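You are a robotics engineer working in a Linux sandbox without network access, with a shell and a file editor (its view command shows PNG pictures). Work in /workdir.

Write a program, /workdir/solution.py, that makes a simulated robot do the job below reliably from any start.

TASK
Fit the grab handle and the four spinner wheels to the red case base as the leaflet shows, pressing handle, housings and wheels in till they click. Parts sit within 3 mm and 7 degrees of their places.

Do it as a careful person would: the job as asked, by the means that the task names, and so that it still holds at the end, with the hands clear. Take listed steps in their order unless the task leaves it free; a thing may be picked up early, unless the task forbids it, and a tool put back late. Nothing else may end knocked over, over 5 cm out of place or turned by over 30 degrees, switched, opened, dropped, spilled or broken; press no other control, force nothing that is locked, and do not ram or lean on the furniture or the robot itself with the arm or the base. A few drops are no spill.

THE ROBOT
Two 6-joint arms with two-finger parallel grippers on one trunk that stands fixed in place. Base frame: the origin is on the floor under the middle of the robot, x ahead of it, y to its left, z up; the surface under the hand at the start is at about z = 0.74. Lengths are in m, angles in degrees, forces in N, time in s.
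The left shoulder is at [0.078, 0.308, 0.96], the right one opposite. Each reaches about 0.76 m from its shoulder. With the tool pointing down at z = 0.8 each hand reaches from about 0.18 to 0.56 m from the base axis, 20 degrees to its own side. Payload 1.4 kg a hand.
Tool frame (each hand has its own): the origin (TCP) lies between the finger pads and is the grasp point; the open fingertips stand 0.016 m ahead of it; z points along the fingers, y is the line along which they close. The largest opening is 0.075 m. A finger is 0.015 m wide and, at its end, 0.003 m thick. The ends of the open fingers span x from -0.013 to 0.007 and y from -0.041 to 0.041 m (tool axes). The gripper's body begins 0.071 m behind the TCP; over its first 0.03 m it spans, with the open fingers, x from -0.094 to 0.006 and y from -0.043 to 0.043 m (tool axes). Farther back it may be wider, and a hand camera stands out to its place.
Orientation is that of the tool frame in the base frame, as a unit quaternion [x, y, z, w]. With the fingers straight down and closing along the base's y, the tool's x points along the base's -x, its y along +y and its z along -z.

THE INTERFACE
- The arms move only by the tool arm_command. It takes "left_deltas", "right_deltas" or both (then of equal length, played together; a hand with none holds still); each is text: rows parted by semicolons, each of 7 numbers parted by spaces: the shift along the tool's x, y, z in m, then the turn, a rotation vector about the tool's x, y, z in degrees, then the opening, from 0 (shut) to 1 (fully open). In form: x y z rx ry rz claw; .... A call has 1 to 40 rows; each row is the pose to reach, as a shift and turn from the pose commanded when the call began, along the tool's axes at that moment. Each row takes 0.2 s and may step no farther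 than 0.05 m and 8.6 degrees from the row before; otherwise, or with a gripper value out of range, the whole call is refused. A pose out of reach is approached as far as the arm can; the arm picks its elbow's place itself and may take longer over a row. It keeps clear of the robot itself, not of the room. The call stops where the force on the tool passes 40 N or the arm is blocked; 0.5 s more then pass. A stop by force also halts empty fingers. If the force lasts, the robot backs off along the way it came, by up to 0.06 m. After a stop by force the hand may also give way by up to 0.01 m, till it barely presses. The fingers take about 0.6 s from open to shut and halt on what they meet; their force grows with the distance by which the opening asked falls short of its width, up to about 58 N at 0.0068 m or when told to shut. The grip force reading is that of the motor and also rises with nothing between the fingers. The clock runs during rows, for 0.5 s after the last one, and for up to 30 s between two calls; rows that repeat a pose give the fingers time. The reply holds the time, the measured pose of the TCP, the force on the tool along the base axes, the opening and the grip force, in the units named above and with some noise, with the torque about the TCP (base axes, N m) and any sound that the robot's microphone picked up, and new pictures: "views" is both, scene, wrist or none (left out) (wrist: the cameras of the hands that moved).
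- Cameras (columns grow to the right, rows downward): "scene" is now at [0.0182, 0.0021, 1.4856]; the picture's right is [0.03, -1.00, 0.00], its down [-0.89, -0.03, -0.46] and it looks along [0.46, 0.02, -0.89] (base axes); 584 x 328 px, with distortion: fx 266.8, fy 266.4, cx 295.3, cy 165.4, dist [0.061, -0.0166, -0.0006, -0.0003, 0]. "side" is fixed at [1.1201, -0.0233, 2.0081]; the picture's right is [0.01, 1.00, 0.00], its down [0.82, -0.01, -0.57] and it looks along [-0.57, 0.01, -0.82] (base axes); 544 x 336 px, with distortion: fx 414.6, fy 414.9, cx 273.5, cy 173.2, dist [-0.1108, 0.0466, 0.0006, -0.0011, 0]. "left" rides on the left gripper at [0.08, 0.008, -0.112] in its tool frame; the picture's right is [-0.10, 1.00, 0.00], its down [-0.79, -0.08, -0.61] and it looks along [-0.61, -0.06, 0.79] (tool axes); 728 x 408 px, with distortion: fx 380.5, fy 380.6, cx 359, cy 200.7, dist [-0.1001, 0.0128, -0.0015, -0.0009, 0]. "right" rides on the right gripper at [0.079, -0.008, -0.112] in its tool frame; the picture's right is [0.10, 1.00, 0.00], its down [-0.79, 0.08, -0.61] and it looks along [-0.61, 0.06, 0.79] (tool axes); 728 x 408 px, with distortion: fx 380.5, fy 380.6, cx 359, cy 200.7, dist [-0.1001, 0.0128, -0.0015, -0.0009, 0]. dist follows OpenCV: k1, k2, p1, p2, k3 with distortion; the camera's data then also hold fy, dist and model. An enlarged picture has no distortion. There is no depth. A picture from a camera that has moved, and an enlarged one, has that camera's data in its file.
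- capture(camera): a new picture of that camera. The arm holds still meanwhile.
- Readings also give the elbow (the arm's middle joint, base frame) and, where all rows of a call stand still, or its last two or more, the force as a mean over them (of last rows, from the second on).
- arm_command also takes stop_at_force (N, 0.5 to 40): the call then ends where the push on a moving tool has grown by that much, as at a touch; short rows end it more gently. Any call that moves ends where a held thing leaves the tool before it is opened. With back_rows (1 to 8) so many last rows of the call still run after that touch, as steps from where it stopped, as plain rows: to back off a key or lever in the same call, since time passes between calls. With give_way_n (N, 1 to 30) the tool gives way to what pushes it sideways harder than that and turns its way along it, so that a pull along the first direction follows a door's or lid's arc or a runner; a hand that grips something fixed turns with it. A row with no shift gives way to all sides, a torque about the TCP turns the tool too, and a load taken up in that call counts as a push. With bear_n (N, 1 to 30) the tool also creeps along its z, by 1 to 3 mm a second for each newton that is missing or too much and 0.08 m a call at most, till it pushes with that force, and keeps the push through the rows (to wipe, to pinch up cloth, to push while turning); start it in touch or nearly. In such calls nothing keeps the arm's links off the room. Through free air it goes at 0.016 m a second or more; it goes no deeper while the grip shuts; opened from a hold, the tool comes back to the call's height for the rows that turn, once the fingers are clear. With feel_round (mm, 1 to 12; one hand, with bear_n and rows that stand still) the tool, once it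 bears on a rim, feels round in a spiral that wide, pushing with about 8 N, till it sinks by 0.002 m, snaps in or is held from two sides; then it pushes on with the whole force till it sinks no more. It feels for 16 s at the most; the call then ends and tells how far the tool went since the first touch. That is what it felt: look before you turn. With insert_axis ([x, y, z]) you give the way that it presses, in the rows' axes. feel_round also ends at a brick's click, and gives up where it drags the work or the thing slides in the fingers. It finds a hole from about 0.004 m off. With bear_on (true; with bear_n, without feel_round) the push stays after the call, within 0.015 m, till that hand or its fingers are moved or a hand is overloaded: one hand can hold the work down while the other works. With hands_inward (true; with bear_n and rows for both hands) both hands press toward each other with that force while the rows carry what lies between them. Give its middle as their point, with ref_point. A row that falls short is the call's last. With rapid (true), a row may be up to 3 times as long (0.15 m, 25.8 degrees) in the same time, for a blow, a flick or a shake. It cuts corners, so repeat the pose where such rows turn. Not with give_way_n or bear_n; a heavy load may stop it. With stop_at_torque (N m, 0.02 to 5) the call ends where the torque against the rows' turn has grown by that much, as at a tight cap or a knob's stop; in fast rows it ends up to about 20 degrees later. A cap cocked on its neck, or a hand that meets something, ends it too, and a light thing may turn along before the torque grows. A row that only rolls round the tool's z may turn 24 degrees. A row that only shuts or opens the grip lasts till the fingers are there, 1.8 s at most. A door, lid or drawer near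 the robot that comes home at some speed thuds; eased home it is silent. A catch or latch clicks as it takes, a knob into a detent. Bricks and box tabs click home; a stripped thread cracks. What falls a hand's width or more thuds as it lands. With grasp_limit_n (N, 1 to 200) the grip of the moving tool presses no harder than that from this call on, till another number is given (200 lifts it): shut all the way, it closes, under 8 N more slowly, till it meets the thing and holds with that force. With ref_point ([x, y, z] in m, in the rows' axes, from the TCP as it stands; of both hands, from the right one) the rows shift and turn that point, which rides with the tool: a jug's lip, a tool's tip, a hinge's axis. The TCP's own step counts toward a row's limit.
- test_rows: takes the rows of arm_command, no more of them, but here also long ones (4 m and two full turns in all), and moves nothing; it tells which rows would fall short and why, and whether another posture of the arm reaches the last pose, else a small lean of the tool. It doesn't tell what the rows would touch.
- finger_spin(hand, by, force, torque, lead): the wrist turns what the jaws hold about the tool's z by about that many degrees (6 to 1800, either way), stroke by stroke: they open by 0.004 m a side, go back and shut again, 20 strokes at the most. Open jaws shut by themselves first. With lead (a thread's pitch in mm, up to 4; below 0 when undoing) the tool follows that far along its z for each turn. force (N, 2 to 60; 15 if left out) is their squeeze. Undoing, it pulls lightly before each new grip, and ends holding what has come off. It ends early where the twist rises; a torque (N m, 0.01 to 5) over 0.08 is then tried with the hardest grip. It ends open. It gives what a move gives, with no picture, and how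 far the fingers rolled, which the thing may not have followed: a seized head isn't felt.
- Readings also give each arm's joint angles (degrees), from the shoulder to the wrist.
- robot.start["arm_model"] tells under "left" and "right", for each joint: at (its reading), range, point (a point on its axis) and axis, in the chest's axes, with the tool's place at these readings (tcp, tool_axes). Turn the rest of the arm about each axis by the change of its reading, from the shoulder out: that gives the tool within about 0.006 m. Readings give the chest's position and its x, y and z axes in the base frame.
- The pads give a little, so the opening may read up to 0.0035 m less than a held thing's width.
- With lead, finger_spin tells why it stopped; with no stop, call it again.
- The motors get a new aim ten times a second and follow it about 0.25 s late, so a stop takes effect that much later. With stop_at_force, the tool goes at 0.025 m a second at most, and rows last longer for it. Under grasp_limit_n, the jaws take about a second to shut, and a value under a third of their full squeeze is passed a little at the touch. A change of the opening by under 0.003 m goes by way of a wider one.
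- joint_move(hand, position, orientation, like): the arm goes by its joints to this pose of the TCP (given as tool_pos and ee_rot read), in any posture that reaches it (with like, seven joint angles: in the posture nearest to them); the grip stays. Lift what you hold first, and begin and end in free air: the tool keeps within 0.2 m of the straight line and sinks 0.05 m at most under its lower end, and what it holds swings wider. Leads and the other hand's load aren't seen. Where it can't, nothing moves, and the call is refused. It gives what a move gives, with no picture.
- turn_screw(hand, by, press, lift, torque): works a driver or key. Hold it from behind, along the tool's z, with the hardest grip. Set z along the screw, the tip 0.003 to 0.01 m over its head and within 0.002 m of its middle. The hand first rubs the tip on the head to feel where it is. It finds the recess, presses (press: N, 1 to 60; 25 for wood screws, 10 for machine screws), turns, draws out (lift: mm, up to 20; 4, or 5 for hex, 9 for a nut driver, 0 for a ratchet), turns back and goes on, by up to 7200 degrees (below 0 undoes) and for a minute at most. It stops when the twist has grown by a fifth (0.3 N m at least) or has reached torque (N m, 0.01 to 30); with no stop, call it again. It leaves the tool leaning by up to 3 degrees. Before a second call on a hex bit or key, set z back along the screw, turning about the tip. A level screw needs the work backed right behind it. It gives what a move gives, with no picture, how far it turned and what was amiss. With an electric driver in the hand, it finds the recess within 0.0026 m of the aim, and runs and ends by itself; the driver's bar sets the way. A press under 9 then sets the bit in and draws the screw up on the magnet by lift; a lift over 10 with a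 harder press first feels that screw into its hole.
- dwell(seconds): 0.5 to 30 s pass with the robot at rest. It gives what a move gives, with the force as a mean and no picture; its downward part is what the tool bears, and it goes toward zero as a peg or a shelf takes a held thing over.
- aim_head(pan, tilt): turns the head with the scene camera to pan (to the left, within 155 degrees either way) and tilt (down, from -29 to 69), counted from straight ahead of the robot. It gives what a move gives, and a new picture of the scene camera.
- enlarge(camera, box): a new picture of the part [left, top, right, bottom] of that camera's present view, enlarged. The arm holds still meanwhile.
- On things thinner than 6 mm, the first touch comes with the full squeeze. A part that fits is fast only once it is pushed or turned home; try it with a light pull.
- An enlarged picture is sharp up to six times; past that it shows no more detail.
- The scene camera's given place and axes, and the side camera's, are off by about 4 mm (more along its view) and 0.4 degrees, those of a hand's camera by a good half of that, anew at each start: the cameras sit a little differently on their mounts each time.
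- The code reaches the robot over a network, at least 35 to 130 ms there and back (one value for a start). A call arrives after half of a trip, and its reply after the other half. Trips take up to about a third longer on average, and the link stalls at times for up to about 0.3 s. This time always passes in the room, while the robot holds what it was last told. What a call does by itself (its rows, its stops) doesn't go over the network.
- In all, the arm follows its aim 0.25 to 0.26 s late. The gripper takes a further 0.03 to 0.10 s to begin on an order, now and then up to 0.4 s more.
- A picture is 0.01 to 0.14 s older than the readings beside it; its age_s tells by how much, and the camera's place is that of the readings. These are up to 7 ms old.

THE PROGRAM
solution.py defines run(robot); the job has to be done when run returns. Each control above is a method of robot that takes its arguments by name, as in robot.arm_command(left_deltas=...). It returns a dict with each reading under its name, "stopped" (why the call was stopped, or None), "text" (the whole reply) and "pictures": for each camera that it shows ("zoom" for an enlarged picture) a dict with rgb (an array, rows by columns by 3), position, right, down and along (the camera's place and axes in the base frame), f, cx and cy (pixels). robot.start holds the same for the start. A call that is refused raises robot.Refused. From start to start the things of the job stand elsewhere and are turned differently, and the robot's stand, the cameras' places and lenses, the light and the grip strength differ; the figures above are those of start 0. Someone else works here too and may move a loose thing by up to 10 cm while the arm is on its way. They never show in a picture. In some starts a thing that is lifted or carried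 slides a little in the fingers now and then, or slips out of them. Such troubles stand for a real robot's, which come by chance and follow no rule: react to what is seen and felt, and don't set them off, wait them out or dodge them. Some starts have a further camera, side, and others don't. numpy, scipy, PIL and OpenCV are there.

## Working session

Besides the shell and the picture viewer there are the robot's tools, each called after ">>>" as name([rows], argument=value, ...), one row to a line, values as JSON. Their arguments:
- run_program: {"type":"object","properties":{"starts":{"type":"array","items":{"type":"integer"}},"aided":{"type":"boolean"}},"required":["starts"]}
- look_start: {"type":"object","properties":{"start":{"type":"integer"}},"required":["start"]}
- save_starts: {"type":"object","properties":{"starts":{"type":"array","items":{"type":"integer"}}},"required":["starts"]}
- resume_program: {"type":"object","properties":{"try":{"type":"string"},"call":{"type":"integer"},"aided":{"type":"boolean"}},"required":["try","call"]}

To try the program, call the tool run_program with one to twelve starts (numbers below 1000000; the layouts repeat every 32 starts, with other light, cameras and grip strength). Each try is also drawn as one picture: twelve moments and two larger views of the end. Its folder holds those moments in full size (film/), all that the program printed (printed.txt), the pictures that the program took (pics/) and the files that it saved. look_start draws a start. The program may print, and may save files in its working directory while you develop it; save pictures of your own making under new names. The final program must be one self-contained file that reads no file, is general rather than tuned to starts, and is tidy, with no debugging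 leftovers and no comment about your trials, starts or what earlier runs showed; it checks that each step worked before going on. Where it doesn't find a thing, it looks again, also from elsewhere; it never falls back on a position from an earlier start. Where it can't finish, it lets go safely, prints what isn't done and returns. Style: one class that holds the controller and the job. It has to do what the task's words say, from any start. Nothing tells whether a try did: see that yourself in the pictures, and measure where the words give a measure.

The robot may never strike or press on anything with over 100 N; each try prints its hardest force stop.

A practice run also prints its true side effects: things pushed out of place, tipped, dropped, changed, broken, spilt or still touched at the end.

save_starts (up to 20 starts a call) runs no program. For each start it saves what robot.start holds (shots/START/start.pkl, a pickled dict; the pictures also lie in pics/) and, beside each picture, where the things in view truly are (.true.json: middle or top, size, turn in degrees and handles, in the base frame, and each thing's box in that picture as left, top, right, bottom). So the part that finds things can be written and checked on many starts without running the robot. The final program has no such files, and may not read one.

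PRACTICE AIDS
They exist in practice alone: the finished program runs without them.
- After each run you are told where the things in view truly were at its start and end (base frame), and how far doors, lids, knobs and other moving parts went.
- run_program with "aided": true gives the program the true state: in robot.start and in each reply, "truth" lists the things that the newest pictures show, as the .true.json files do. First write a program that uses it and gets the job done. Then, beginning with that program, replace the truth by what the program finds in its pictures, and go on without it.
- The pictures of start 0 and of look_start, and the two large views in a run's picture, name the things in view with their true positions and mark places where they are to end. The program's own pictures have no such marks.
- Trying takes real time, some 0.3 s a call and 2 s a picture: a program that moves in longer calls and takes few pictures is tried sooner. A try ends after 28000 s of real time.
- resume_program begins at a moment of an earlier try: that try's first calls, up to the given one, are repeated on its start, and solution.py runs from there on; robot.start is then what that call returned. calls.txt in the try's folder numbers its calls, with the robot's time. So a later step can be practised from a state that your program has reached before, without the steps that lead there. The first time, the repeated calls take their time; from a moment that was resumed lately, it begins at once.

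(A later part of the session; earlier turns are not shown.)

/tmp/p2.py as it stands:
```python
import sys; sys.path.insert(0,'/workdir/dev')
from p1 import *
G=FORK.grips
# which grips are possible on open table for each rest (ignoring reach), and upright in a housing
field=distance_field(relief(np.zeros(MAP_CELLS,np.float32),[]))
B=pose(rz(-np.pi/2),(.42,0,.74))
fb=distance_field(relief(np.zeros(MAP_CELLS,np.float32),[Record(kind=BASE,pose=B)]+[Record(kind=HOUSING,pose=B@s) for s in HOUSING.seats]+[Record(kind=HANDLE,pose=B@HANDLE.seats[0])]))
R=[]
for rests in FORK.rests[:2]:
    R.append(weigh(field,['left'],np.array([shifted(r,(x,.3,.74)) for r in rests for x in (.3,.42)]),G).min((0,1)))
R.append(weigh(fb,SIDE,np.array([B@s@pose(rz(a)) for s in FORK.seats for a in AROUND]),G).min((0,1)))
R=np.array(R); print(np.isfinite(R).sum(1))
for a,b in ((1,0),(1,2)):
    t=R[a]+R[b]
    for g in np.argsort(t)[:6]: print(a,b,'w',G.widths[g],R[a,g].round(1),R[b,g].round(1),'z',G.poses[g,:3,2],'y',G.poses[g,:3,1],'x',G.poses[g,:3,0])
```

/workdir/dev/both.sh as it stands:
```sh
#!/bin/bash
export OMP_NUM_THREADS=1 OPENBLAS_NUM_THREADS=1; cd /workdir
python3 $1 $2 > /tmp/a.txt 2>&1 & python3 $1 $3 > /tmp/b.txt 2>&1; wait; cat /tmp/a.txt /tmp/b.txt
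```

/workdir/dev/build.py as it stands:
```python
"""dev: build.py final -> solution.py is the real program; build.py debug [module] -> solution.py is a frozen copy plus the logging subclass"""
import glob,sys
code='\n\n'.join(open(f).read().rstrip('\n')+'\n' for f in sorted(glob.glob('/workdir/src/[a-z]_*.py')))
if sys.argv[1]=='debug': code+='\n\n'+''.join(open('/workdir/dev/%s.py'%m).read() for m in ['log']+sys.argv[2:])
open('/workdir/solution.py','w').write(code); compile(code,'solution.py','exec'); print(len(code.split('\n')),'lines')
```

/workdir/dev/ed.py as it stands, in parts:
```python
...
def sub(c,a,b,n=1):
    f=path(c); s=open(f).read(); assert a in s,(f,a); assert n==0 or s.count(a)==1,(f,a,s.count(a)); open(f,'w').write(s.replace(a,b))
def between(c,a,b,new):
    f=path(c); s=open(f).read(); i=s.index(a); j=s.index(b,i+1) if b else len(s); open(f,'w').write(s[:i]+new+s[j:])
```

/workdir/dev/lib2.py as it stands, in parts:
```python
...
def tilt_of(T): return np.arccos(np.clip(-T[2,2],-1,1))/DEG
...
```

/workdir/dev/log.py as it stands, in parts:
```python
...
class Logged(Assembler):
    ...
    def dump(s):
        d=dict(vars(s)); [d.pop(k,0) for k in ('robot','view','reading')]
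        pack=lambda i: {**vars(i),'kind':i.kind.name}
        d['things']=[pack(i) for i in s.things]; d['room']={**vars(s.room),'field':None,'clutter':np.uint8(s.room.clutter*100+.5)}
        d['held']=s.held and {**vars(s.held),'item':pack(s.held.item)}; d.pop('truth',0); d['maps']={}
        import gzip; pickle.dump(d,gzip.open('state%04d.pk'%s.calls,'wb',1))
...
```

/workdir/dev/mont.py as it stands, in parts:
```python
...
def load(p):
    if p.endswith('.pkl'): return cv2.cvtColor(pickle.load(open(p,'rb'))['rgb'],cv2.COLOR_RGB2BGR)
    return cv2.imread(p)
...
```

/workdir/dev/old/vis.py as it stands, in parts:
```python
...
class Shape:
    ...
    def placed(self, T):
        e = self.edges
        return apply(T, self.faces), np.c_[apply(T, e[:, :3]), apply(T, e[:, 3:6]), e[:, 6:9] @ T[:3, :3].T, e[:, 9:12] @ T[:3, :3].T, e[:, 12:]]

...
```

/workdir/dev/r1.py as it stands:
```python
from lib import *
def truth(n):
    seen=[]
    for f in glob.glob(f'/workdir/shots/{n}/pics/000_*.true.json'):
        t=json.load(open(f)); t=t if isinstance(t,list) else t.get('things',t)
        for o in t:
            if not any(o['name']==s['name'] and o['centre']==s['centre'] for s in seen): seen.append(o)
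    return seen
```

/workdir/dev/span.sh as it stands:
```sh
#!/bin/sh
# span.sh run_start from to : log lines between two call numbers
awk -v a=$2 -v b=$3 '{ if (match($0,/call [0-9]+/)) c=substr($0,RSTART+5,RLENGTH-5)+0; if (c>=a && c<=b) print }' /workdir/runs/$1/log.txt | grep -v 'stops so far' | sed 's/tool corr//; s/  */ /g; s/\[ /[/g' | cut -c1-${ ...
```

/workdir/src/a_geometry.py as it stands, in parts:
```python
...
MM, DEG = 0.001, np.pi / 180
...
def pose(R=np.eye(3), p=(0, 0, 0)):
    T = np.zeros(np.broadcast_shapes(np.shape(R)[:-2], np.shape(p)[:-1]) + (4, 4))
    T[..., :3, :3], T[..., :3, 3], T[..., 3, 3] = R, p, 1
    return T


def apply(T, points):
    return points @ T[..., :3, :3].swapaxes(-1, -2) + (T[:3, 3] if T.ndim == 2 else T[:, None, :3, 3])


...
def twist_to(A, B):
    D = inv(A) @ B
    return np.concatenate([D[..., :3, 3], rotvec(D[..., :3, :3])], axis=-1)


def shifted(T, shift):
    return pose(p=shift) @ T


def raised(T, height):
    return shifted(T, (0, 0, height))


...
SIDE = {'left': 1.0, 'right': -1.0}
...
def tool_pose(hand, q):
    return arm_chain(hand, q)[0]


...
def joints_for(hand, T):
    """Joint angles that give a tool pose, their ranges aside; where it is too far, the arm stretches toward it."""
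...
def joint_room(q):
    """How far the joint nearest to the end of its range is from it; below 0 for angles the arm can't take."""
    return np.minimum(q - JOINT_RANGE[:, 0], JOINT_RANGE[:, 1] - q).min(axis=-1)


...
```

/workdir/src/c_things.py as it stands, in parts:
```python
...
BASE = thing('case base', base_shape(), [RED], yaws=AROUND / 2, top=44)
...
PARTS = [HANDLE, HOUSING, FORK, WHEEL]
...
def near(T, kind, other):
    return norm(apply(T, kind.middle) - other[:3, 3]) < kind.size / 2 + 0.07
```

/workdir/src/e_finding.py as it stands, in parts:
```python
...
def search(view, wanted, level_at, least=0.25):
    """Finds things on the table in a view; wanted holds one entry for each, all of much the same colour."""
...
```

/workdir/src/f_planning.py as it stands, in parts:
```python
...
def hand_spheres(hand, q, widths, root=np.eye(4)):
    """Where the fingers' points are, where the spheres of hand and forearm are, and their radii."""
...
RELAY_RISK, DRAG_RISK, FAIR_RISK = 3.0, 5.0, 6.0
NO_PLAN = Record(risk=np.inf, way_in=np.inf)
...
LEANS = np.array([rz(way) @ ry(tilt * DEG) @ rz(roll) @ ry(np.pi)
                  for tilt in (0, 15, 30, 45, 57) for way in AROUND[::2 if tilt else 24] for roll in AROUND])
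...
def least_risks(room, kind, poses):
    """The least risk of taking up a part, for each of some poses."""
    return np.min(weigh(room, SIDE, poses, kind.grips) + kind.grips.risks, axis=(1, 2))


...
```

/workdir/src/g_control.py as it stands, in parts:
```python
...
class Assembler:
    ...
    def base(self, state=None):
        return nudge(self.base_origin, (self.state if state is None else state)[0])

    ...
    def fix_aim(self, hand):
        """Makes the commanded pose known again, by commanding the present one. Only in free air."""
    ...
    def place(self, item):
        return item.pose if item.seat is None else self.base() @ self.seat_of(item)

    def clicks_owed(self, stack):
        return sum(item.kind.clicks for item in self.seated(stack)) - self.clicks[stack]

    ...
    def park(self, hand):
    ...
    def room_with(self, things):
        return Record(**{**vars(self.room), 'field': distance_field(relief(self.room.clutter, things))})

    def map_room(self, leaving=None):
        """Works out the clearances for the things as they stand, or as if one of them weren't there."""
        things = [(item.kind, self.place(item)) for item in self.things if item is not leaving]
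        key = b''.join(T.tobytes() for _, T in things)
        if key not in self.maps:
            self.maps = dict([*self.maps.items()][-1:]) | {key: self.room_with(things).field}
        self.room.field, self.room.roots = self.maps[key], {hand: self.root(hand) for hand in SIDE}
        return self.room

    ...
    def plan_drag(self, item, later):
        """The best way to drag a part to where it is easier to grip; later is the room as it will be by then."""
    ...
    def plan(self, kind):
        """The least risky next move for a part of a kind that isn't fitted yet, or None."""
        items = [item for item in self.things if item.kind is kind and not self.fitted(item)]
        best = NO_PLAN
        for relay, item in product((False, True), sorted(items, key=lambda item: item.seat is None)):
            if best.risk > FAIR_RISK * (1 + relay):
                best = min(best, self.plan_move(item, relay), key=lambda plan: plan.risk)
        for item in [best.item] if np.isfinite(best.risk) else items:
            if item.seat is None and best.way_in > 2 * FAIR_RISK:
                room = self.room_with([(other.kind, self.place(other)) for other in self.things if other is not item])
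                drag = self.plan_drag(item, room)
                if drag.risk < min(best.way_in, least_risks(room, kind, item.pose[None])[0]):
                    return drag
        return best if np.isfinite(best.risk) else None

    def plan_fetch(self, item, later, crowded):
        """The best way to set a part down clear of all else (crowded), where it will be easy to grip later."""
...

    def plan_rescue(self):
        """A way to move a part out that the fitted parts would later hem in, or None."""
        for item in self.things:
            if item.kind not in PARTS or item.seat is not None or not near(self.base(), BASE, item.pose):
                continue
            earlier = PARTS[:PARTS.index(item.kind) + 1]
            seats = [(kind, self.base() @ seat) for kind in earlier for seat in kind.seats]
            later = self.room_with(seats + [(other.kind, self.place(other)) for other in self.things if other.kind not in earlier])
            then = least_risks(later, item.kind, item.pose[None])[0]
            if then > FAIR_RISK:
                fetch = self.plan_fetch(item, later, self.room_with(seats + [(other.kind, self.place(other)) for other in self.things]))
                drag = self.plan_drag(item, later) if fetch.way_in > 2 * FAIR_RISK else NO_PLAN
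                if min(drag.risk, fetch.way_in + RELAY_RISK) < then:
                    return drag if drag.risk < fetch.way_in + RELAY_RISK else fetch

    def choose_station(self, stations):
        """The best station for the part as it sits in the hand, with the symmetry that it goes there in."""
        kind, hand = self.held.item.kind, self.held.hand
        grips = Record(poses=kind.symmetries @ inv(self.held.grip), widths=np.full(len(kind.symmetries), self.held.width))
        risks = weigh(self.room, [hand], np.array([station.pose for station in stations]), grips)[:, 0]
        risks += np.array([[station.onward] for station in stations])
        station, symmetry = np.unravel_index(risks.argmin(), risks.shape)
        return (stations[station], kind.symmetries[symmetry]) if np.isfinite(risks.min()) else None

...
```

```bash
cd /workdir; cat dev/ed.py; PYTHONPATH=dev python3 - <<'EOF'
from ed import *
between('g','    def plan_rescue(self):','    def choose_station(self','''    def plan_rescue(self):
        """The easiest way to move out one of the parts that the fitted parts would later hem in, or None."""
        plans = []
        for item in self.things:
            if item.kind not in PARTS or item.seat is not None or not near(self.base(), BASE, item.pose):
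                continue
            earlier = PARTS[:PARTS.index(item.kind) + 1]
            seats = [(kind, self.base() @ seat) for kind in earlier for seat in kind.seats]
            later = self.room_with(seats + self.placed(lambda other: other.kind not in earlier))
            then = least_risks(later, item.kind, item.pose[None])[0]
            if then > FAIR_RISK:
                fetch = self.plan_fetch(item, later, self.room_with(seats + self.placed()))
                drag = self.plan_drag(item, later) if fetch.way_in > 2 * FAIR_RISK else NO_PLAN
                plans += [(risk, plan) for risk, plan in ((fetch.way_in + RELAY_RISK, fetch), (drag.risk, drag)) if risk < then]
        return min(plans, key=lambda pair: pair[0])[1] if plans else None

''')
sub('g','''    def clicks_owed(self, stack):''','''    def placed(self, wanted=lambda item: True):
        """The kinds and poses of all things, or of some."""
        return [(item.kind, self.place(item)) for item in self.things if wanted(item)]

    def clicks_owed(self, stack):''')
sub('g',"things = [(item.kind, self.place(item)) for item in self.things if item is not leaving]","things = self.placed(lambda item: item is not leaving)")
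sub('g',"room = self.room_with([(other.kind, self.place(other)) for other in self.things if other is not item])","room = self.room_with(self.placed(lambda other: other is not item))")
EOF
python3 dev/build.py debug; dev/both.sh dev/p2.py "11" "6"
```

```text
"""dev: sub(letter, old, new) edits a source piece"""
import glob
def path(c): return glob.glob('/workdir/src/%s_*.py'%c)[0] if len(c)==1 else c
def sub(c,a,b,n=1):
    f=path(c); s=open(f).read(); assert a in s,(f,a); assert n==0 or s.count(a)==1,(f,a,s.count(a)); open(f,'w').write(s.replace(a,b))
def between(c,a,b,new):
    f=path(c); s=open(f).read(); i=s.index(a); j=s.index(b,i+1) if b else len(s); open(f,'w').write(s[:i]+new+s[j:])
2062 lines
11 worst 18.0 96s RESC[0.21 0.09] hor w54 18/0 t16/15>tab; DRAG[0.21 0.25] l [0.04 0.14] r7 t15
6 worst 6.7 53s DRAGR[0.68 0.13] l [0.   0.07] r17 t30; RESC[0.68 0.2 ] fol w29 4/1 t29/29>tab; inplace 0
```

```bash
cd /workdir; cat dev/a3.py; python3 dev/brief.py 019 11 | cut -c1-1500; grep -n -i "short\|itself" runs/019_start11/calls.txt | head -10 | cut -c1-400; head -5 runs/019_start11/calls.txt | cut -c1-300
```

```text
from lib2 import *
run=sys.argv[1]
for call in map(int,sys.argv[2:]):
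    p=[f for f in sorted(glob.glob('/workdir/runs/%s/state*.pk'%run)) if int(f[-7:-3])<=call][-1]; s=restore(p)
    row=[l.split() for l in open('/workdir/runs/%s/trace.txt'%run) if int(l.split()[0])<=call][-1]; h='left' if row[1]=='l' else 'right'; a=np.radians(np.array(row[2:],float)).reshape(4,6)
    off,gain=s.state[ARM_ROWS[h]][:2]; q=a[3]+off+gain*(a[3]-MID_JOINTS); T=s.root(h)@tool_pose(h,q)
    it=min((i for i in s.things if i.kind in PARTS),key=lambda i:norm(s.place(i)[:3,3]-T[:3,3])); s.map_room(leaving=it)
    print(call,row[0],'q',q/DEG,'offsets',off/DEG,'tcp',T[:3,3].round(3).tolist(),'lag',(a[1]-a[2])/DEG)
    for w in (0.039,0.025) if it.kind is FORK else (0.07,):
        f,sp,r=hand_spheres(h,q[None],np.array([w]),s.root(h)); c=clearance(s.room.field,sp[0])-r; g=sp[0,:,2]-TABLE_Z-r; cf=clearance(s.room.field,f[0]); loc=lambda P:(apply(inv(T),P)*1e3).round().tolist()
        print('  w',w,'finger h %.1f'%((f[0,:,2].min()-TABLE_Z)*1e3),'finger c',[(round(cf[k]*1e3),loc(f[0,k])) for k in np.argsort(cf)[:2]],'body',[(round(c[k]*1e3),loc(sp[0,k]),r[k]) for k in np.argsort(c)[:3]],'table',[(round(g[k]*1e3),loc(sp[0,k])) for k in np.argsort(g)[:1]])
019_start11 !!29 the right hand's camera can't make out the base | Rhor sk-35 (0.21,0.09) r17 w54 !!74 can't get at the swivel housing | Rhor (0.21,0.09) r18 w54 !!93 can't get at the swivel housing | Rhor sk-35 (0.21,0.09) r21 w54 !!112 can't get at the swivel housing | Rhor (0.21,0.09) r22 w54 !!131 can't get at the swivel housing | Rhor sk-62 (0.21,0.09) r25 w54 !!150 can't get at the swivel housing | Rhor (0.21,0.09) r28 w54 !!169 can't get at the swivel housing | Rhor sk-35 (0.21,0.09) r27 w54 !!188 can't get at the swivel housing | Rhor sk-62 (0.21,0.09) r31 w54 !!207 can't get at the swivel housing | hal r0 w22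 >14 ok | hol r1 w54 >15 ok | hol r3 w54 >14 ok | hol r3 w54 >30 ok | hol (0.21,0.09) r36 w54 !!385 can't get at the swivel housing | hol (0.21,0.09) r27 w54 !!410 can't get at the swivel housing | hol (0.21,0.09) r32 w54 !!435 can't get at the swivel housing | hol (0.21,0.09) r33 w54 !!460 can't get at the swivel housing | hol sk-20 (0.21,0.09) r36 w54 !!485 can't get at the swivel housing | hol (0.21,0.09) r40 w54 !!510 can't get at the swivel housing | hol (0.21,0.09) r36 w54 !!535 can't get at the swivel housing | hol (0.21,0.09) r34 w54 !!560 can't get at the swivel housing | hol (0.21,0.09) r37 w54 !!585 can't get at the swivel housing | hol (0.21,0.09) r40 w54 !!610 can't get at the swivel housing END clock 765 real 767 cpu 152 

1 0.8 s joint_move
2 1.5 s joint_move
3 4.1 s arm_command
4 8.2 s arm_command
5 9.3 s aim_head
```

```bash
cd /workdir; dev/span.sh 019_start11 60 94 220; OMP_NUM_THREADS=1 python3 dev/a3.py 019_start11 70 89 108 127 381 406
```

```text
SURVEY s017 call 67 clock 113 real 142 cpu 36 (+1.3) missing [] ba0.52 le0.73 st0.69 st0.57 ho0.62 ho0.60 ho0.59 ho0.59 ha0.45 wh0.45 wh0.42 wh0.40 wh0.40 fo0.50 fo0.41 fo0.45 fo0.38
PLAN RESCUE skew -35 swivel housing right (0.207 0.087 0.749) up 1 risk 17.4 tilt 15 cpu 2.6
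 look w018 call 69 right [64 50 67 62 9 53]
 part 0.71 n315 [3.7 5.6 0.2 0.5 -0.4 -0.2]
 grip w54.0 open 75.0 tilt 15 [-0. -2.8 14.6]
 look w019 call 71 right [65 54 72 53 9 54]
 part 0.72 n407 [1.4 3. 0. -0.2 0. 0.3]
 trim 5.1 in 2 [0.4 1. 7.6 0.2 0.1 0.3] lag [0.3 1.7 1. -1. 0.5 -0.2] [-0.7, -1.9, 5.0]
SETBACK call 74 RuntimeError: can't get at the swivel housing
 opening 82.8 -> 74.8 call 76
SURVEY s020 call 86 clock 140 real 169 cpu 42 (+1.8) missing [] ba0.51 le0.73 st0.68 st0.57 ho0.62 ho0.61 ho0.59 ho0.59 ha0.44 wh0.44 wh0.43 wh0.40 wh0.39 fo0.50 fo0.44 fo0.45 fo0.39
PLAN RESCUE skew 0 swivel housing right (0.207 0.087 0.749) up 1 risk 18.5 tilt 16 cpu 3.1
 look w021 call 88 right [61 30 102 33 12 107]
 part 0.69 n316 [4.1 6.9 1.9 -0.5 -0.3 0.5]
 grip w54.0 open 64.0 tilt 16 [-2.8 0. 14.6]
 TEXT call 89 right hand out of reach, approached as far as the arm can: row 1 (row 1: the arm would meet the robot's body; short by 0.006 m and 0.0 degrees)
 look w022 call 90 right [62 30 103 32 12 107]
 part 0.67 n320 [0.5 0. -0.4 0.1 0.1 -0. ]
 TEXT call 91 right hand out of reach, approached as far as the arm can: row 9 (row 9: the arm would meet the robot's body; short by 0.005 m and 0.0 degrees)
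 TEXT call 92 right hand out of reach, approached as far as the arm can: row 1 (row 1: the arm would meet the robot's body; short by 0.012 m and 0.0 degrees)
 trim 40.8 in 2 [12.5 2.8 59.8 0.2 -0.4 -0.5] lag [1.5 6. 7.5 -12.7 0.5 1.3] [0.2, -0.2, 1.2]
SETBACK call 93 RuntimeError: can't get at the swivel housing
70 70 q [62.95 54.86 74.43 58.95 11.67 50.4 ] offsets [-1.44  1.05  2.69  6.08  2.26 -2.83] tcp [0.208, 0.088, 0.788] lag [-0.12  0.77  0.51 -0.3   0.57  0.4 ]
  w 0.07 finger h 31.4 finger c [(17, [7.0, 41.0, 12.0]), (17, [7.0, 41.0, 16.0])] body [(25, [-91.0, -65.0, -58.0], np.float64(0.0)), (26, [11.0, 65.0, -58.0], np.float64(0.0)), (27, [74.0, -22.0, -106.0], np.float64(0.0))] table [(80, [-91.0, -65.0, -58.0])]
89 89 q [ 59.64  31.25 105.24  38.39  14.55 103.82] offsets [-1.44  1.05  2.69  6.08  2.26 -2.83] tcp [0.215, 0.086, 0.836] lag [  0.64   5.16   6.01 -10.21   0.54   0.32]
  w 0.07 finger h 78.7 finger c [(7, [11.0, -53.0, -42.0]), (7, [11.0, -51.0, -35.0])] body [(15, [-6.0, -65.0, -58.0], np.float64(0.0)), (15, [11.0, -65.0, -58.0], np.float64(0.0)), (24, [11.0, -39.0, -58.0], np.float64(0.0))] table [(126, [-91.0, -65.0, -58.0])]
108 108 q [63.22 54.85 74.56 58.68 11.64 50.58] offsets [-1.44  1.05  2.69  6.08  2.26 -2.83] tcp [0.206, 0.089, 0.788] lag [-0.28  0.68  0.47 -0.26  0.66 -0.35]
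  w 0.07 finger h 30.8 finger c [(14, [7.0, 41.0, 16.0]), (17, [7.0, 39.0, 7.0])] body [(24, [11.0, 65.0, -58.0], np.float64(0.0)), (25, [-91.0, -65.0, -58.0], np.float64(0.0)), (27, [74.0, -22.0, -106.0], np.float64(0.0))] table [(79, [-91.0, -65.0, -58.0])]
127 127 q [ 59.48  31.42 105.82  37.48  14.54 103.62] offsets [-1.44  1.05  2.69  6.08  2.26 -2.83] tcp [0.216, 0.085, 0.833] lag [ 0.55  4.98  5.29 -9.05  0.55  0.43]
  w 0.07 finger h 75.4 finger c [(7, [11.0, -53.0, -42.0]), (8, [12.0, -55.0, -49.0])] body [(3, [11.0, -65.0, -58.0], np.float64(0.0)), (15, [-6.0, -65.0, -58.0], np.float64(0.0)), (19, [11.0, -39.0, -58.0], np.float64(0.0))] table [(123, [-91.0, -65.0, -58.0])]
381 381 q [-53.55  36.51 107.83  50.93  -3.7   -9.94] offsets [ 0.1   0.45 -0.31  1.81  0.3   2.81] tcp [0.207, 0.081, 0.788] lag [ 0.03  0.96  0.   -0.26 -0.32  0.38]
  w 0.07 finger h 31.1 finger c [(0, [11.0, -51.0, -35.0]), (0, [7.0, -42.0, 7.0])] body [(0, [11.0, -65.0, -58.0], np.float64(0.0)), (7, [-6.0, -65.0, -58.0], np.float64(0.0)), (12, [11.0, -39.0, -58.0], np.float64(0.0))] table [(79, [-91.0, 65.0, -58.0])]
406 406 q [-33.37  19.41 137.62  26.64 -15.77 -80.01] offsets [ 0.1   0.45 -0.31  1.81  0.3   2.81] tcp [0.215, 0.101, 0.785] lag [ 0.25  0.83  0.14 -0.28 -0.57  0.6 ]
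  w 0.07 finger h 28.2 finger c [(2, [-18.0, -43.0, -0.0]), (2, [-22.0, -44.0, -7.0])] body [(0, [11.0, 65.0, -58.0], np.float64(0.0)), (10, [-91.0, -65.0, -58.0], np.float64(0.0)), (12, [-6.0, 65.0, -58.0], np.float64(0.0))] table [(75, [-91.0, -65.0, -58.0])]
```

```bash
cd /workdir; cat dev/probe1.py; cat dev/build.py; cat dev/log.py | head -120
```

```text
import gzip
def resumed(robot,path):
    s=Logged(robot); d=pickle.load(gzip.open(path)); KN={k.name:k for k in PARTS+STANDS+[BASE,LEAFLET]}
    room=s.room; vars(s).update(d); un=lambda i: Record(**{**i,'kind':KN[i['kind']]})
    s.things=[un(i) for i in d['things']]; s.room=Record(**{**vars(room),**d['room'],'clutter':np.float32(d['room']['clutter'])/100}); s.map_room(); return s
def run(robot):
    s=resumed(robot,'/workdir/runs/019_start13/state0392.pk'); h='right'; s.reading=s.call('dwell',seconds=0.5); s.opening[h]=0.0386
    row=[l.split() for l in open('/workdir/runs/019_start13/trace.txt') if int(l.split()[0])<=396][-1]; s.aim[h]=np.radians(np.array(row[8:14],float))
    T=s.tool(h)
    for d in np.arange(5,31,2.5):
        try: s.glide(h,backed(T,-d*MM),pace=0.003)
        except RuntimeError as e: print(e); break
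        q=joints_for(h,inv(s.root(h))@s.tool(h)); f=hand_spheres(h,q[None],np.array([.0386]),s.root(h))[0]
        print(d,'q',s.joints(h)/DEG,'lag',(s.aim[h]-s.joints(h))/DEG,s.reading[h+'_contact_force'],'fh %.1f'%((f[0,:,2].min()-TABLE_Z)*1e3))
        if norm(s.reading[h+'_contact_force'])>20: break
    s.wrist_view(h); s.flush(); cv2.imwrite('head.png',s.call('enlarge',camera='scene',box=[330,150,520,290])['pictures']['zoom']['rgb'][...,::-1])
    try: cv2.imwrite('side.png',s.call('enlarge',camera='side',box=[130,110,260,200])['pictures']['zoom']['rgb'][...,::-1])
    except Exception as e: print(e)
"""dev: build.py final -> solution.py is the real program; build.py debug [module] -> solution.py is a frozen copy plus the logging subclass"""
import glob,sys
code='\n\n'.join(open(f).read().rstrip('\n')+'\n' for f in sorted(glob.glob('/workdir/src/[a-z]_*.py')))
if sys.argv[1]=='debug': code+='\n\n'+''.join(open('/workdir/dev/%s.py'%m).read() for m in ['log']+sys.argv[2:])
open('/workdir/solution.py','w').write(code); compile(code,'solution.py','exec'); print(len(code.split('\n')),'lines')
import time, pickle, traceback
np.set_printoptions(precision=1, suppress=True, linewidth=200)
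K6=np.r_[[1000]*3,[57.3]*3]
LOG=open('log.txt','a',buffering=1)
def say(*a): print(*a,file=LOG)
FITS=[]; TRACE=open('trace.txt','a',buffering=1)
_fit=fit_shape
def fit_shape(view,shape,guess,cover,screens=(),passes=3):
    f=_fit(view,shape,guess,cover,screens,passes)
    if passes>3: view.__dict__.setdefault('fits',[]).append((shape,f,screens)); FITS.append((f,guess))
    return f
def overlay(view,items):
    im=(255*(cv2.cvtColor(view.rgb,cv2.COLOR_RGB2BGR)/255.)**.7).astype(np.uint8)
    for k,(shape,T,sc) in enumerate(items):
        s=edge_samples(view,shape,T,sc,spacing=4.0,most=3000)
        if len(s.edge):
            p=np.rint(edge_lines(view,shape,T,s)[0]).astype(int); im[p[:,1],p[:,0]]=[(0,255,255),(255,255,0),(255,0,255)][k%3]
    return im
def short(T): return '(%.3f %.3f %.3f)'%tuple(T[:3,3])
def tilt_of(T): return np.arccos(np.clip(-T[2,2],-1,1))/DEG
class Logged(Assembler):
    n=0; view=None; calls=0; t0=time.time()
    def call(s,control,**k):
        s.calls+=1; r=super().call(control,**k)
        if r.get('heard'): say('   HEARD',r['heard'],'call',s.calls)
        if r.get('stopped'): say('   STOPPED',r['stopped'],'call',s.calls)
        for l in r['text'].split('\n'):
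            if not l.startswith(('left_','right_','chest','clock','head pan','heard','stopped')) and 'allow a turn' not in l and 'stops so far' not in l and control=='arm_command': say('   TEXT call',s.calls,l[:200])
        return r
    def flush(s):
        v=s.view; s.view=None
        if v is not None:
            cv2.imwrite('w%03d.jpg'%v.n,overlay(v,[(a,f.pose,c) for a,f,c in getattr(v,'fits',[])]),[1,85])
    def wrist_view(s,h):
        s.flush(); v=super().wrist_view(h); s.n+=1; v.n=s.n; v.call=s.calls; s.view=v
        say(' look w%03d call %d'%(s.n,s.calls),h,np.rint(s.joints(h)/DEG).astype(int)); return v
    def report(s,tag):
        say('   %s'%tag,' | '.join('%.2f n%d %s'%(f.support,f.count,twist_to(g,f.pose)*K6) for f,g in FITS)); FITS.clear()
    def see_base(s,v,*a):
        t0=inv(s.base())@s.tool(v.hand); r=super().see_base(v,*a); n=len(FITS); say('   base %.2f n%d %stool corr'%(FITS[-1][0].support,FITS[-1][0].count,'try%d '%n*(n>1)),twist_to(t0,inv(s.base())@s.tool(v.hand))*K6); FITS.clear(); return r
    def see_fingers(s,v): r=super().see_fingers(v); s.report('fingers'); return r
    def see_held(s,v):
        try: return super().see_held(v)
        finally: s.report('held')
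    def see_part(s,*a): r=super().see_part(*a); s.report('part'); return r
    def trim(s,h,T,p,slack,tries=4):
        c=s.calls; e=super().trim(h,T,p,slack,tries); now=s.tool(h)
        say('   trim %.1f in %d'%(e,s.calls-c),*([np.r_[apply(now,p)-apply(T,p),rotvec(now[:3,:3]@T[:3,:3].T)]*K6,'lag',(s.aim[h]-s.joints(h))/DEG,s.reading[h+'_contact_force']] if e>3 else [])); return e
    def follow(s,h,goals):
        super().follow(h,goals); print(s.calls,h[0],*np.round(np.r_[goals[-1],s.aim[h],s.joints(h),s.links(h)]/DEG,2),file=TRACE)
    def press(s,h,p,F): say('   press',F); return super().press(h,p,F)
    def off_seat(s,seat): o=super().off_seat(seat); say('   off',o*K6); return o
    def set_opening(s,h,o): super().set_opening(h,o); say('   opening %.1f -> %.1f call %d'%(o*1e3,s.reading[h+'_width']*1e3,s.calls))
    def survey(s):
        s.flush(); t=time.process_time(); v=super().survey(); s.n+=1
        say('SURVEY s%03d call %d clock %.0f real %.0f cpu %.0f (+%.1f)'%(s.n,s.calls,s.reading['clock'],time.time()-s.t0,time.process_time(),time.process_time()-t),'missing',[k.name for k in PARTS+STANDS+[LEAFLET] for _ in range(s.missing(k))],
            ' '.join('%s%.2f'%(i.kind.name.split()[-1][:2],i.quality) for i in s.things if i.seat is None))
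        cv2.imwrite('s%03d.jpg'%s.n,overlay(v,[(i.kind.shape,inv(v.pose)@s.place(i),()) for i in s.things]),[1,85])
        s.dump(); return v
    def dump(s):
        d=dict(vars(s)); [d.pop(k,0) for k in ('robot','view','reading')]
        pack=lambda i: {**vars(i),'kind':i.kind.name}
        d['things']=[pack(i) for i in s.things]; d['room']={**vars(s.room),'field':None,'clutter':np.uint8(s.room.clutter*100+.5)}
        d['held']=s.held and {**vars(s.held),'item':pack(s.held.item)}; d.pop('truth',0); d['maps']={}
        import gzip; pickle.dump(d,gzip.open('state%04d.pk'%s.calls,'wb',1))
    def plan(s,kind):
        t=time.process_time(); p=super().plan(kind)
        return s.tell(p,t,'PLAN')
    def plan_rescue(s): t=time.process_time(); return s.tell(super().plan_rescue(),t,'PLAN RESCUE')
    def tell(s,p,t,tag):
        if p and p.action==s.drag: say(tag,'skew 77 %s %s %s up 0 risk %.1f tilt %.0f'%(p.item.kind.name,p.hand,short(p.item.pose),p.risk,tilt_of(p.stance)),'shift',p.shift*1e3)
        elif p: kind=p.item.kind; say(tag,'skew %.0f'%(p.skew/DEG if p.action==s.carry else 99),'%s %s %s up %.0f risk %.1f tilt %.0f cpu %.1f'%(kind.name,p.hand,short(s.place(p.item)),np.arccos(np.clip(s.place(p.item)[2,2],-1,1))/DEG,p.risk,tilt_of(s.place(p.item)@p.grip),time.process_time()-t))
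        return p
    def choose_grip(s,plan,T):
        g,w,o=super().choose_grip(plan,T); say('   grip w%.1f open %.1f tilt %.0f'%(w*1e3,o*1e3,tilt_of(T@g)),g[:3,3]*1e3); return g,w,o
    def choose_station(s,st):
        c=super().choose_station(st)
        if c: say('STATION',short(c[0].pose),'table' if c[0].seat is None else 'seat','final' if c[0].final else 'relay','onward %.1f tilt %.0f call %d'%(c[0].onward,tilt_of(c[0].pose@c[1]@inv(s.held.grip)),s.calls))
        return c
    def settle(s,seat,sw): item=s.held.item; super().settle(seat,sw); say('CHECKED',item.kind.name,'done' if s.fitted(item) else 'not done','swivel %.1f'%(s.swivel_of(item)/DEG),s.clicks)
    def audit(s,v):
        b=[(id(i),i.kind.name) for i in s.seated()]; sw=s.swivels.copy(); super().audit(v); a=[(id(i),i.kind.name) for i in s.seated()]
        if a!=b or (sw!=s.swivels).any(): say('AUDIT lost',[x[1] for x in b if x not in a],'gained',[x[1] for x in a if x not in b],(s.swivels-sw)/DEG)
    def search_at(s,h,p,k): super().search_at(h,p,k); say('   ANEW',k.name,[(short(i.pose),round(i.quality,2)) for i in s.things if i.kind is k and i.seat is None])
    def face_label(s): say('LABEL %.2f'%s.label,'yaw %.0f'%(np.arctan2(s.base()[1,0],s.base()[0,0])/DEG)); super().face_label()
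    def recover(s):
        say('SETBACK call',s.calls,traceback.format_exc().strip().split('\n')[-1]); s.flush(); super().recover()
    def finish(s): super().finish(); s.flush(); say('END clock %.0f real %.0f cpu %.0f'%(s.reading['clock'],time.time()-s.t0,time.process_time()))
def run(robot): Logged(robot).run()
```

```bash
cd /workdir; cat > dev/probe2.py <<'EOF'
import re
def run(robot):
    s=Logged(robot); rng=np.random.default_rng(1); out=[]
    for h in SIDE: s.fix_aim(h)
    for h in SIDE: s.park(h)
    for n in range(160):
        h=['left','right'][n%2]; y=rng.uniform(-0.05,0.5)*SIDE[h]; R=LEANS[rng.integers(0,24*(1+12*3))] if n%3 else LEANS[rng.integers(0,24)]; z=rng.uniform(0.755,0.775)
        xs=np.arange(0.33,0.15,-0.005); Ts=pose(R,np.c_[xs,0*xs+y,0*xs+z]); q=joints_for(h,Ts)
        if joint_room(q).min()<3*DEG: continue
        w=rng.choice([0.0,0.04,0.075])
        tw=twist_to(tool_pose(h,s.aim[h]),np.vstack([raised(Ts[0],0.1)[None],Ts]))
        text=';'.join(' '.join(f'{v:.5f}' for v in [*t[:3],*t[3:]/DEG,w/0.075]) for t in tw)
        try: r=robot.test_rows(**{h+'_deltas':text})
        except robot.Refused as e: print('refused',e); continue
        out.append((h,Ts,w,r['text']))
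        if len(out)<4: print(r)
    pickle.dump(out,open('out.pk','wb')); print(len(out))
EOF
python3 dev/build.py debug probe2
```

```text
2079 lines
```

>>> run_program(starts=[0])

```text
start 0: the program ran to its end; ended at 13 s after 82 calls; force stops 0; side effects: none; picture: runs/022_start0/film.png
truly, at the start (base frame, m): red case base middle [0.413, -0.001, 0.767], turned -90.0 degrees; wheel fork middle [0.38, 0.225, 0.754], turned -165.0 degrees; wheel fork middle [0.471, 0.289, 0.76], turned -106.0 degrees; wheel fork middle [0.588, 0.02, 0.753], turned 26.0 degrees; wheel fork middle [0.55, 0.096, 0.754], turned 37.0 degrees; swivel housing middle [0.516, 0.408, 0.754], turned 0.0 degrees; twin wheel middle [0.243, -0.069, 0.765], turned -99.0 degrees; swivel housing middle [0.265, 0.329, 0.754], turned -168.0 degrees; twin wheel middle [0.327, -0.32, 0.765], turned 123.0 degrees; swivel housing middle [0.261, 0.003, 0.754], turned -72.0 degrees; twin wheel middle [0.462, -0.424, 0.765], turned -108.0 degrees; swivel housing middle [0.267, 0.177, 0.754], turned -164.0 degrees; twin wheel middle [0.597, -0.403, 0.765], turned -158.0 degrees; grab handle middle [0.286, -0.278, 0.758], turned 88.0 degrees; wheel stand middle [0.473, -0.277, 0.745], turned -84.0 degrees; fork stand middle [0.498, 0.272, 0.752], turned -107.0 degrees
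truly, at the end (base frame, m): red case base middle [0.413, -0.001, 0.767], turned -90.0 degrees; wheel fork middle [0.38, 0.225, 0.754], turned -165.0 degrees; wheel fork middle [0.471, 0.289, 0.76], turned -106.0 degrees; wheel fork middle [0.588, 0.02, 0.753], turned 26.0 degrees; wheel fork middle [0.55, 0.096, 0.754], turned 37.0 degrees; swivel housing middle [0.516, 0.408, 0.754], turned 0.0 degrees; twin wheel middle [0.243, -0.069, 0.765], turned -99.0 degrees; swivel housing middle [0.265, 0.329, 0.754], turned -168.0 degrees; twin wheel middle [0.327, -0.32, 0.765], turned 123.0 degrees; swivel housing middle [0.261, 0.003, 0.754], turned -72.0 degrees; twin wheel middle [0.462, -0.424, 0.765], turned -108.0 degrees; swivel housing middle [0.267, 0.177, 0.754], turned -164.0 degrees; twin wheel middle [0.597, -0.403, 0.765], turned -158.0 degrees; grab handle middle [0.286, -0.278, 0.758], turned 88.0 degrees; wheel stand middle [0.473, -0.277, 0.745], turned -84.0 degrees; fork stand middle [0.498, 0.272, 0.752], turned -107.0 degrees
{'stopped': None, 'text': "left hand would fall short: row 24, 25, 26, 27, 28, 29, 30, 31, 32, 33, 34, 35, 36, 37 (row 24: the arm would meet the robot's body; short by 0.007 m and 0.0 degrees; no clear posture reaches the last pose from here)", 'left hand would fall short': "row 24, 25, 26, 27, 28, 29, 30, 31, 32, 33, 34, 35, 36, 37 (row 24: the arm would meet the robot's body; short by 0.007 m and 0.0 degrees; no clear posture reaches the last pose from here)", 'pictures': {}}
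{'stopped': None, 'text': 'every row is in reach', 'every row is in reach': '', 'pictures': {}}
{'stopped': None, 'text': "left hand would fall short: row 20, 21, 22, 23, 24, 25, 26, 27, 28, 29, 30, 31, 32, 33, 34, 35, 36, 37 (row 20: the arm would meet the robot's body; short by 0.003 m and 0.0 degrees; no clear posture reaches the last pose from here)", 'left hand would fall short': "row 20, 21, 22, 23, 24, 25, 26, 27, 28, 29, 30, 31, 32, 33, 34, 35, 36, 37 (row 20: the arm would meet the robot's body; short by 0.003 m and 0.0 degrees; no clear posture reaches the last pose from here)", 'pictures': {}}
78
```

```bash
cd /workdir; python3 dev/build.py debug; cat > dev/a4.py <<'EOF'
from lib2 import *
import re
out=pickle.load(open('/workdir/runs/022_start0/out.pk','rb'))
def boxd(P,x0=0.172,z1=0.875):
    d=np.stack([P[...,0]-x0,np.abs(P[...,1])-0.45,P[...,2]-z1],-1)
    return norm(np.maximum(d,0),axis=-1)+np.minimum(d.max(-1),0)
rows=[]
for h,Ts,w,t in out:
    m=re.search(r'\(row (\d+): ([^;]*); short by ([\d.]+) m',t)
    if m:
        k=int(m[1])-2
        if k<1 or 'body' not in m[2]: print('other',t[-150:]); continue
        T=shifted(Ts[k],(float(m[3])*0.5,0,0))
    else: T=Ts[-1]
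    q=joints_for(h,T); f,sp,r=hand_spheres(h,q[None],np.array([w]))
    df=boxd(f[0]); ds=boxd(sp[0])-r; i=df.argmin(); j=ds.argmin()
    loc=lambda P:(apply(inv(T),P)*1e3).round().astype(int).tolist()
    rows.append((min(df[i],ds[j]),'%s %s w%2.0f x%.3f y%.2f t%2.0f fing %3.0f %s body %3.0f %s z%.3f r%.0f'%('HIT ' if m else 'free',h[0],w*1e3,T[0,3],T[1,3],tilt_of(T),df[i]*1e3,loc(f[0,i]),ds[j]*1e3,loc(sp[0,j]),sp[0,j,2],r[j]*1e3)))
for _,l in sorted(rows): print(l)
EOF
OMP_NUM_THREADS=1 python3 dev/a4.py
```

```text
2062 lines
other 2, 33, 34, 35, 36, 37 (row 1: the arm would meet the robot's body; short by 0.4 m and 121.0 degrees; no clear posture reaches the last pose from here)
other  33, 34, 35, 36, 37 (row 1: the arm would meet the robot's body; short by 0.466 m and 102.0 degrees; no clear posture reaches the last pose from here)
other 4, 35, 36, 37 (row 1: joint 6 at its end (1 is at the shoulder); short by 0.358 m and 112.0 degrees; no clear posture reaches the last pose from here)
other , 33, 34, 35, 36, 37 (row 1: the arm would meet the robot's body; short by 0.383 m and 24.0 degrees; no clear posture reaches the last pose from here)
other 4, 35, 36, 37 (row 1: joint 6 at its end (1 is at the shoulder); short by 0.194 m and 109.0 degrees; no clear posture reaches the last pose from here)
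other  34, 35, 36, 37 (row 1: joint 6 at its end (1 is at the shoulder); short by 0.15 m and 82.0 degrees; no clear posture reaches the last pose from here)
other 34, 35, 36, 37 (row 1: joint 4 at its end (1 is at the shoulder); short by 0.024 m and 16.0 degrees; no clear posture reaches the last pose from here)
other  34, 35, 36, 37 (row 1: joint 6 at its end (1 is at the shoulder); short by 0.13 m and 96.0 degrees; no clear posture reaches the last pose from here)
other ll short: row 1 (row 1: joint 4 at its end (1 is at the shoulder); short by 0.011 m and 6.0 degrees; another posture of the arm reaches the last pose)
other 34, 35, 36, 37 (row 1: joint 6 at its end (1 is at the shoulder); short by 0.294 m and 80.0 degrees; no clear posture reaches the last pose from here)
other , 33, 34, 35, 36, 37 (row 1: the arm would meet the robot's body; short by 0.426 m and 91.0 degrees; no clear posture reaches the last pose from here)
other  33, 34, 35, 36, 37 (row 1: the arm would meet the robot's body; short by 0.437 m and 135.0 degrees; no clear posture reaches the last pose from here)
other 34, 35, 36, 37 (row 1: joint 4 at its end (1 is at the shoulder); short by 0.034 m and 11.0 degrees; no clear posture reaches the last pose from here)
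other 4, 35, 36, 37 (row 1: joint 6 at its end (1 is at the shoulder); short by 0.351 m and 111.0 degrees; no clear posture reaches the last pose from here)
other  34, 35, 36, 37 (row 1: joint 4 at its end (1 is at the shoulder); short by 0.03 m and 31.0 degrees; no clear posture reaches the last pose from here)
HIT  l w75 x0.309 y-0.02 t30 fing  89 [12, 58, -49] body -24 [104, 22, -138] z0.834 r0
HIT  l w 0 x0.162 y0.13 t45 fing -23 [7, 6, 16] body  -9 [11, 30, -58] z0.802 r0
HIT  l w 0 x0.312 y0.25 t45 fing  96 [12, -20, -49] body -23 [104, -6, -138] z0.832 r0
HIT  r w 0 x0.263 y-0.01 t15 fing  65 [12, -20, -49] body -22 [104, -22, -106] z0.846 r0
HIT  l w75 x0.297 y0.22 t30 fing  71 [12, -58, -49] body -21 [104, -6, -138] z0.854 r0
HIT  r w40 x0.253 y-0.47 t30 fing  56 [12, -40, -49] body -20 [104, -22, -106] z0.846 r0
HIT  l w75 x0.198 y0.41 t30 fing -20 [-4, -43, 16] body -14 [-91, -67, -58] z0.830 r0
HIT  l w75 x0.208 y0.38 t 0 fing -13 [12, 58, -49] body -20 [11, 67, -58] z0.828 r0
HIT  l w 0 x0.159 y0.49 t15 fing   5 [12, -20, -49] body -19 [104, -6, -106] z0.856 r0
HIT  l w75 x0.183 y-0.01 t 0 fing -16 [12, 58, -49] body -17 [11, 68, -58] z0.818 r0
HIT  l w75 x0.223 y0.40 t15 fing  -8 [12, 58, -49] body -17 [11, 68, -58] z0.828 r0
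HIT  l w75 x0.223 y0.41 t 0 fing  -8 [12, 58, -49] body -17 [11, 68, -58] z0.814 r0
HIT  l w75 x0.223 y0.30 t 0 fing  -8 [12, 58, -49] body -17 [11, 67, -58] z0.829 r0
HIT  r w75 x0.198 y-0.08 t 0 fing -13 [12, 58, -49] body -17 [11, 67, -58] z0.821 r0
HIT  r w 0 x0.168 y-0.01 t 0 fing -16 [12, 1, -49] body -15 [11, 4, -58] z0.820 r0
HIT  l w75 x0.211 y0.23 t15 fing -10 [12, -58, -49] body -16 [11, -67, -58] z0.807 r0
HIT  r w75 x0.211 y-0.39 t 0 fing -10 [12, 58, -49] body -16 [11, 67, -58] z0.830 r0
HIT  l w75 x0.223 y0.23 t 0 fing  -6 [-47, -58, -49] body -16 [-91, -67, -58] z0.816 r0
HIT  l w40 x0.241 y0.41 t15 fing  22 [12, 40, -49] body -16 [104, 22, -122] z0.857 r0
HIT  r w40 x0.181 y-0.20 t15 fing  -5 [12, 40, -49] body -15 [74, -22, -106] z0.860 r0
HIT  r w 0 x0.288 y-0.39 t30 fing  89 [12, -20, -49] body -15 [104, -22, -122] z0.842 r0
HIT  l w75 x0.209 y0.30 t15 fing  -5 [12, -58, -49] body -15 [104, -6, -106] z0.860 r0
HIT  r w40 x0.173 y-0.18 t15 fing -15 [7, 26, 16] body  -6 [11, 50, -58] z0.833 r0
HIT  l w75 x0.218 y0.04 t15 fing  -6 [-47, -58, -49] body -15 [-91, -67, -58] z0.810 r0
HIT  l w 0 x0.246 y0.35 t30 fing  52 [12, 20, -49] body -15 [104, 22, -138] z0.858 r0
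HIT  l w75 x0.233 y0.41 t 0 fing  -7 [-47, 58, -49] body -15 [-40, 67, -58] z0.831 r0
HIT  r w75 x0.247 y-0.05 t 0 fing   7 [-47, 58, -49] body -14 [-91, 68, -58] z0.823 r0
HIT  l w75 x0.253 y-0.01 t15 fing   8 [-47, -58, -49] body -13 [-91, -68, -58] z0.797 r0
HIT  l w75 x0.157 y0.45 t45 fing -13 [9, -39, -14] body  -5 [11, -68, -58] z0.854 r0
free r w40 x0.155 y-0.48 t30 fing -13 [10, 34, -28] body  -8 [11, 24, -58] z0.809 r0
HIT  r w 0 x0.211 y-0.08 t 0 fing  17 [12, 20, -49] body -13 [74, 6, -106] z0.862 r0
HIT  r w75 x0.252 y-0.11 t30 fing  21 [-47, 58, -49] body -12 [-91, 68, -58] z0.843 r0
HIT  l w75 x0.292 y0.11 t15 fing  96 [12, 39, -49] body -12 [104, -6, -122] z0.852 r0
HIT  l w 0 x0.177 y0.29 t30 fing -10 [7, -6, 16] body  13 [11, -30, -58] z0.827 r0
free l w 0 x0.155 y0.47 t 0 fing   1 [12, 20, -49] body -10 [74, 22, -106] z0.865 r0
HIT  r w40 x0.193 y-0.15 t45 fing  -9 [-4, 26, 16] body  10 [-91, 50, -58] z0.869 r0
free r w75 x0.155 y-0.49 t30 fing  -5 [7, 46, 0] body  -9 [74, 6, -106] z0.866 r0
HIT  r w40 x0.217 y-0.28 t 0 fing   5 [12, -40, -49] body  -9 [74, -22, -106] z0.866 r0
free r w 0 x0.155 y-0.47 t15 fing  10 [7, 6, 16] body  -8 [104, -22, -106] z0.867 r0
HIT  l w40 x0.186 y0.18 t15 fing  -8 [7, -26, 16] body  -4 [11, -50, -58] z0.838 r0
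HIT  r w 0 x0.197 y-0.32 t 0 fing   5 [12, -20, -49] body  -7 [74, 6, -106] z0.868 r0
HIT  l w40 x0.208 y0.07 t 0 fing  -1 [12, 40, -49] body  -7 [11, 50, -58] z0.821 r0
HIT  r w75 x0.218 y-0.09 t30 fing   2 [-13, 45, 7] body  -6 [-57, 67, -58] z0.862 r0
free l w40 x0.155 y0.45 t45 fing  -6 [7, -21, 0] body  -2 [104, 22, -106] z0.867 r0
HIT  r w40 x0.197 y-0.41 t45 fing  -5 [-4, -26, 16] body  14 [-91, -50, -58] z0.872 r0
HIT  l w40 x0.193 y0.49 t 0 fing  12 [12, 40, -49] body  -4 [-6, 50, -58] z0.827 r0
HIT  r w 0 x0.192 y-0.23 t 0 fing   8 [12, 1, -49] body  -4 [74, 6, -106] z0.871 r0
HIT  r w40 x0.197 y-0.26 t15 fing  -1 [7, 26, 16] body  -4 [11, 50, -58] z0.830 r0
HIT  l w 0 x0.278 y0.10 t15 fing  53 [-47, -20, -49] body  -3 [-94, -43, -101] z0.851 r0
HIT  l w40 x0.222 y0.18 t 0 fing   8 [12, 40, -49] body  -1 [11, 50, -58] z0.815 r0
HIT  l w40 x0.271 y0.40 t 0 fing  38 [-47, 40, -49] body  -0 [-91, 50, -58] z0.818 r0
HIT  l w40 x0.223 y0.15 t 0 fing   9 [12, -40, -49] body   0 [11, -50, -58] z0.832 r0
HIT  l w40 x0.241 y0.21 t45 fing  30 [-47, 40, -49] body   1 [-91, 50, -58] z0.807 r0
HIT  l w40 x0.223 y0.19 t15 fing  11 [-47, -40, -49] body   1 [-91, -50, -58] z0.842 r0
HIT  l w40 x0.262 y0.00 t 0 fing  32 [-47, -40, -49] body   2 [-91, -50, -58] z0.825 r0
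HIT  r w40 x0.208 y-0.16 t30 fing   7 [7, 26, 16] body   2 [11, 50, -58] z0.827 r0
HIT  r w 0 x0.222 y-0.32 t30 fing  28 [12, -20, -49] body   2 [104, -22, -138] z0.836 r0
HIT  r w 0 x0.187 y-0.36 t15 fing   3 [7, 6, 16] body   3 [8, 43, -71] z0.842 r0
HIT  l w 0 x0.192 y0.31 t45 fing   6 [7, -6, 16] body   9 [8, -43, -71] z0.808 r0
HIT  r w 0 x0.262 y-0.15 t 0 fing  49 [-47, 20, -49] body   6 [-94, 43, -71] z0.828 r0
HIT  l w 0 x0.223 y0.36 t 0 fing  31 [-47, 20, -49] body   8 [-77, 43, -71] z0.839 r0
HIT  l w 0 x0.223 y0.40 t45 fing  31 [-47, -20, -49] body   8 [-94, -43, -71] z0.756 r0
HIT  r w 0 x0.197 y-0.12 t30 fing  10 [7, 6, 16] body  14 [104, 6, -106] z0.866 r0
```

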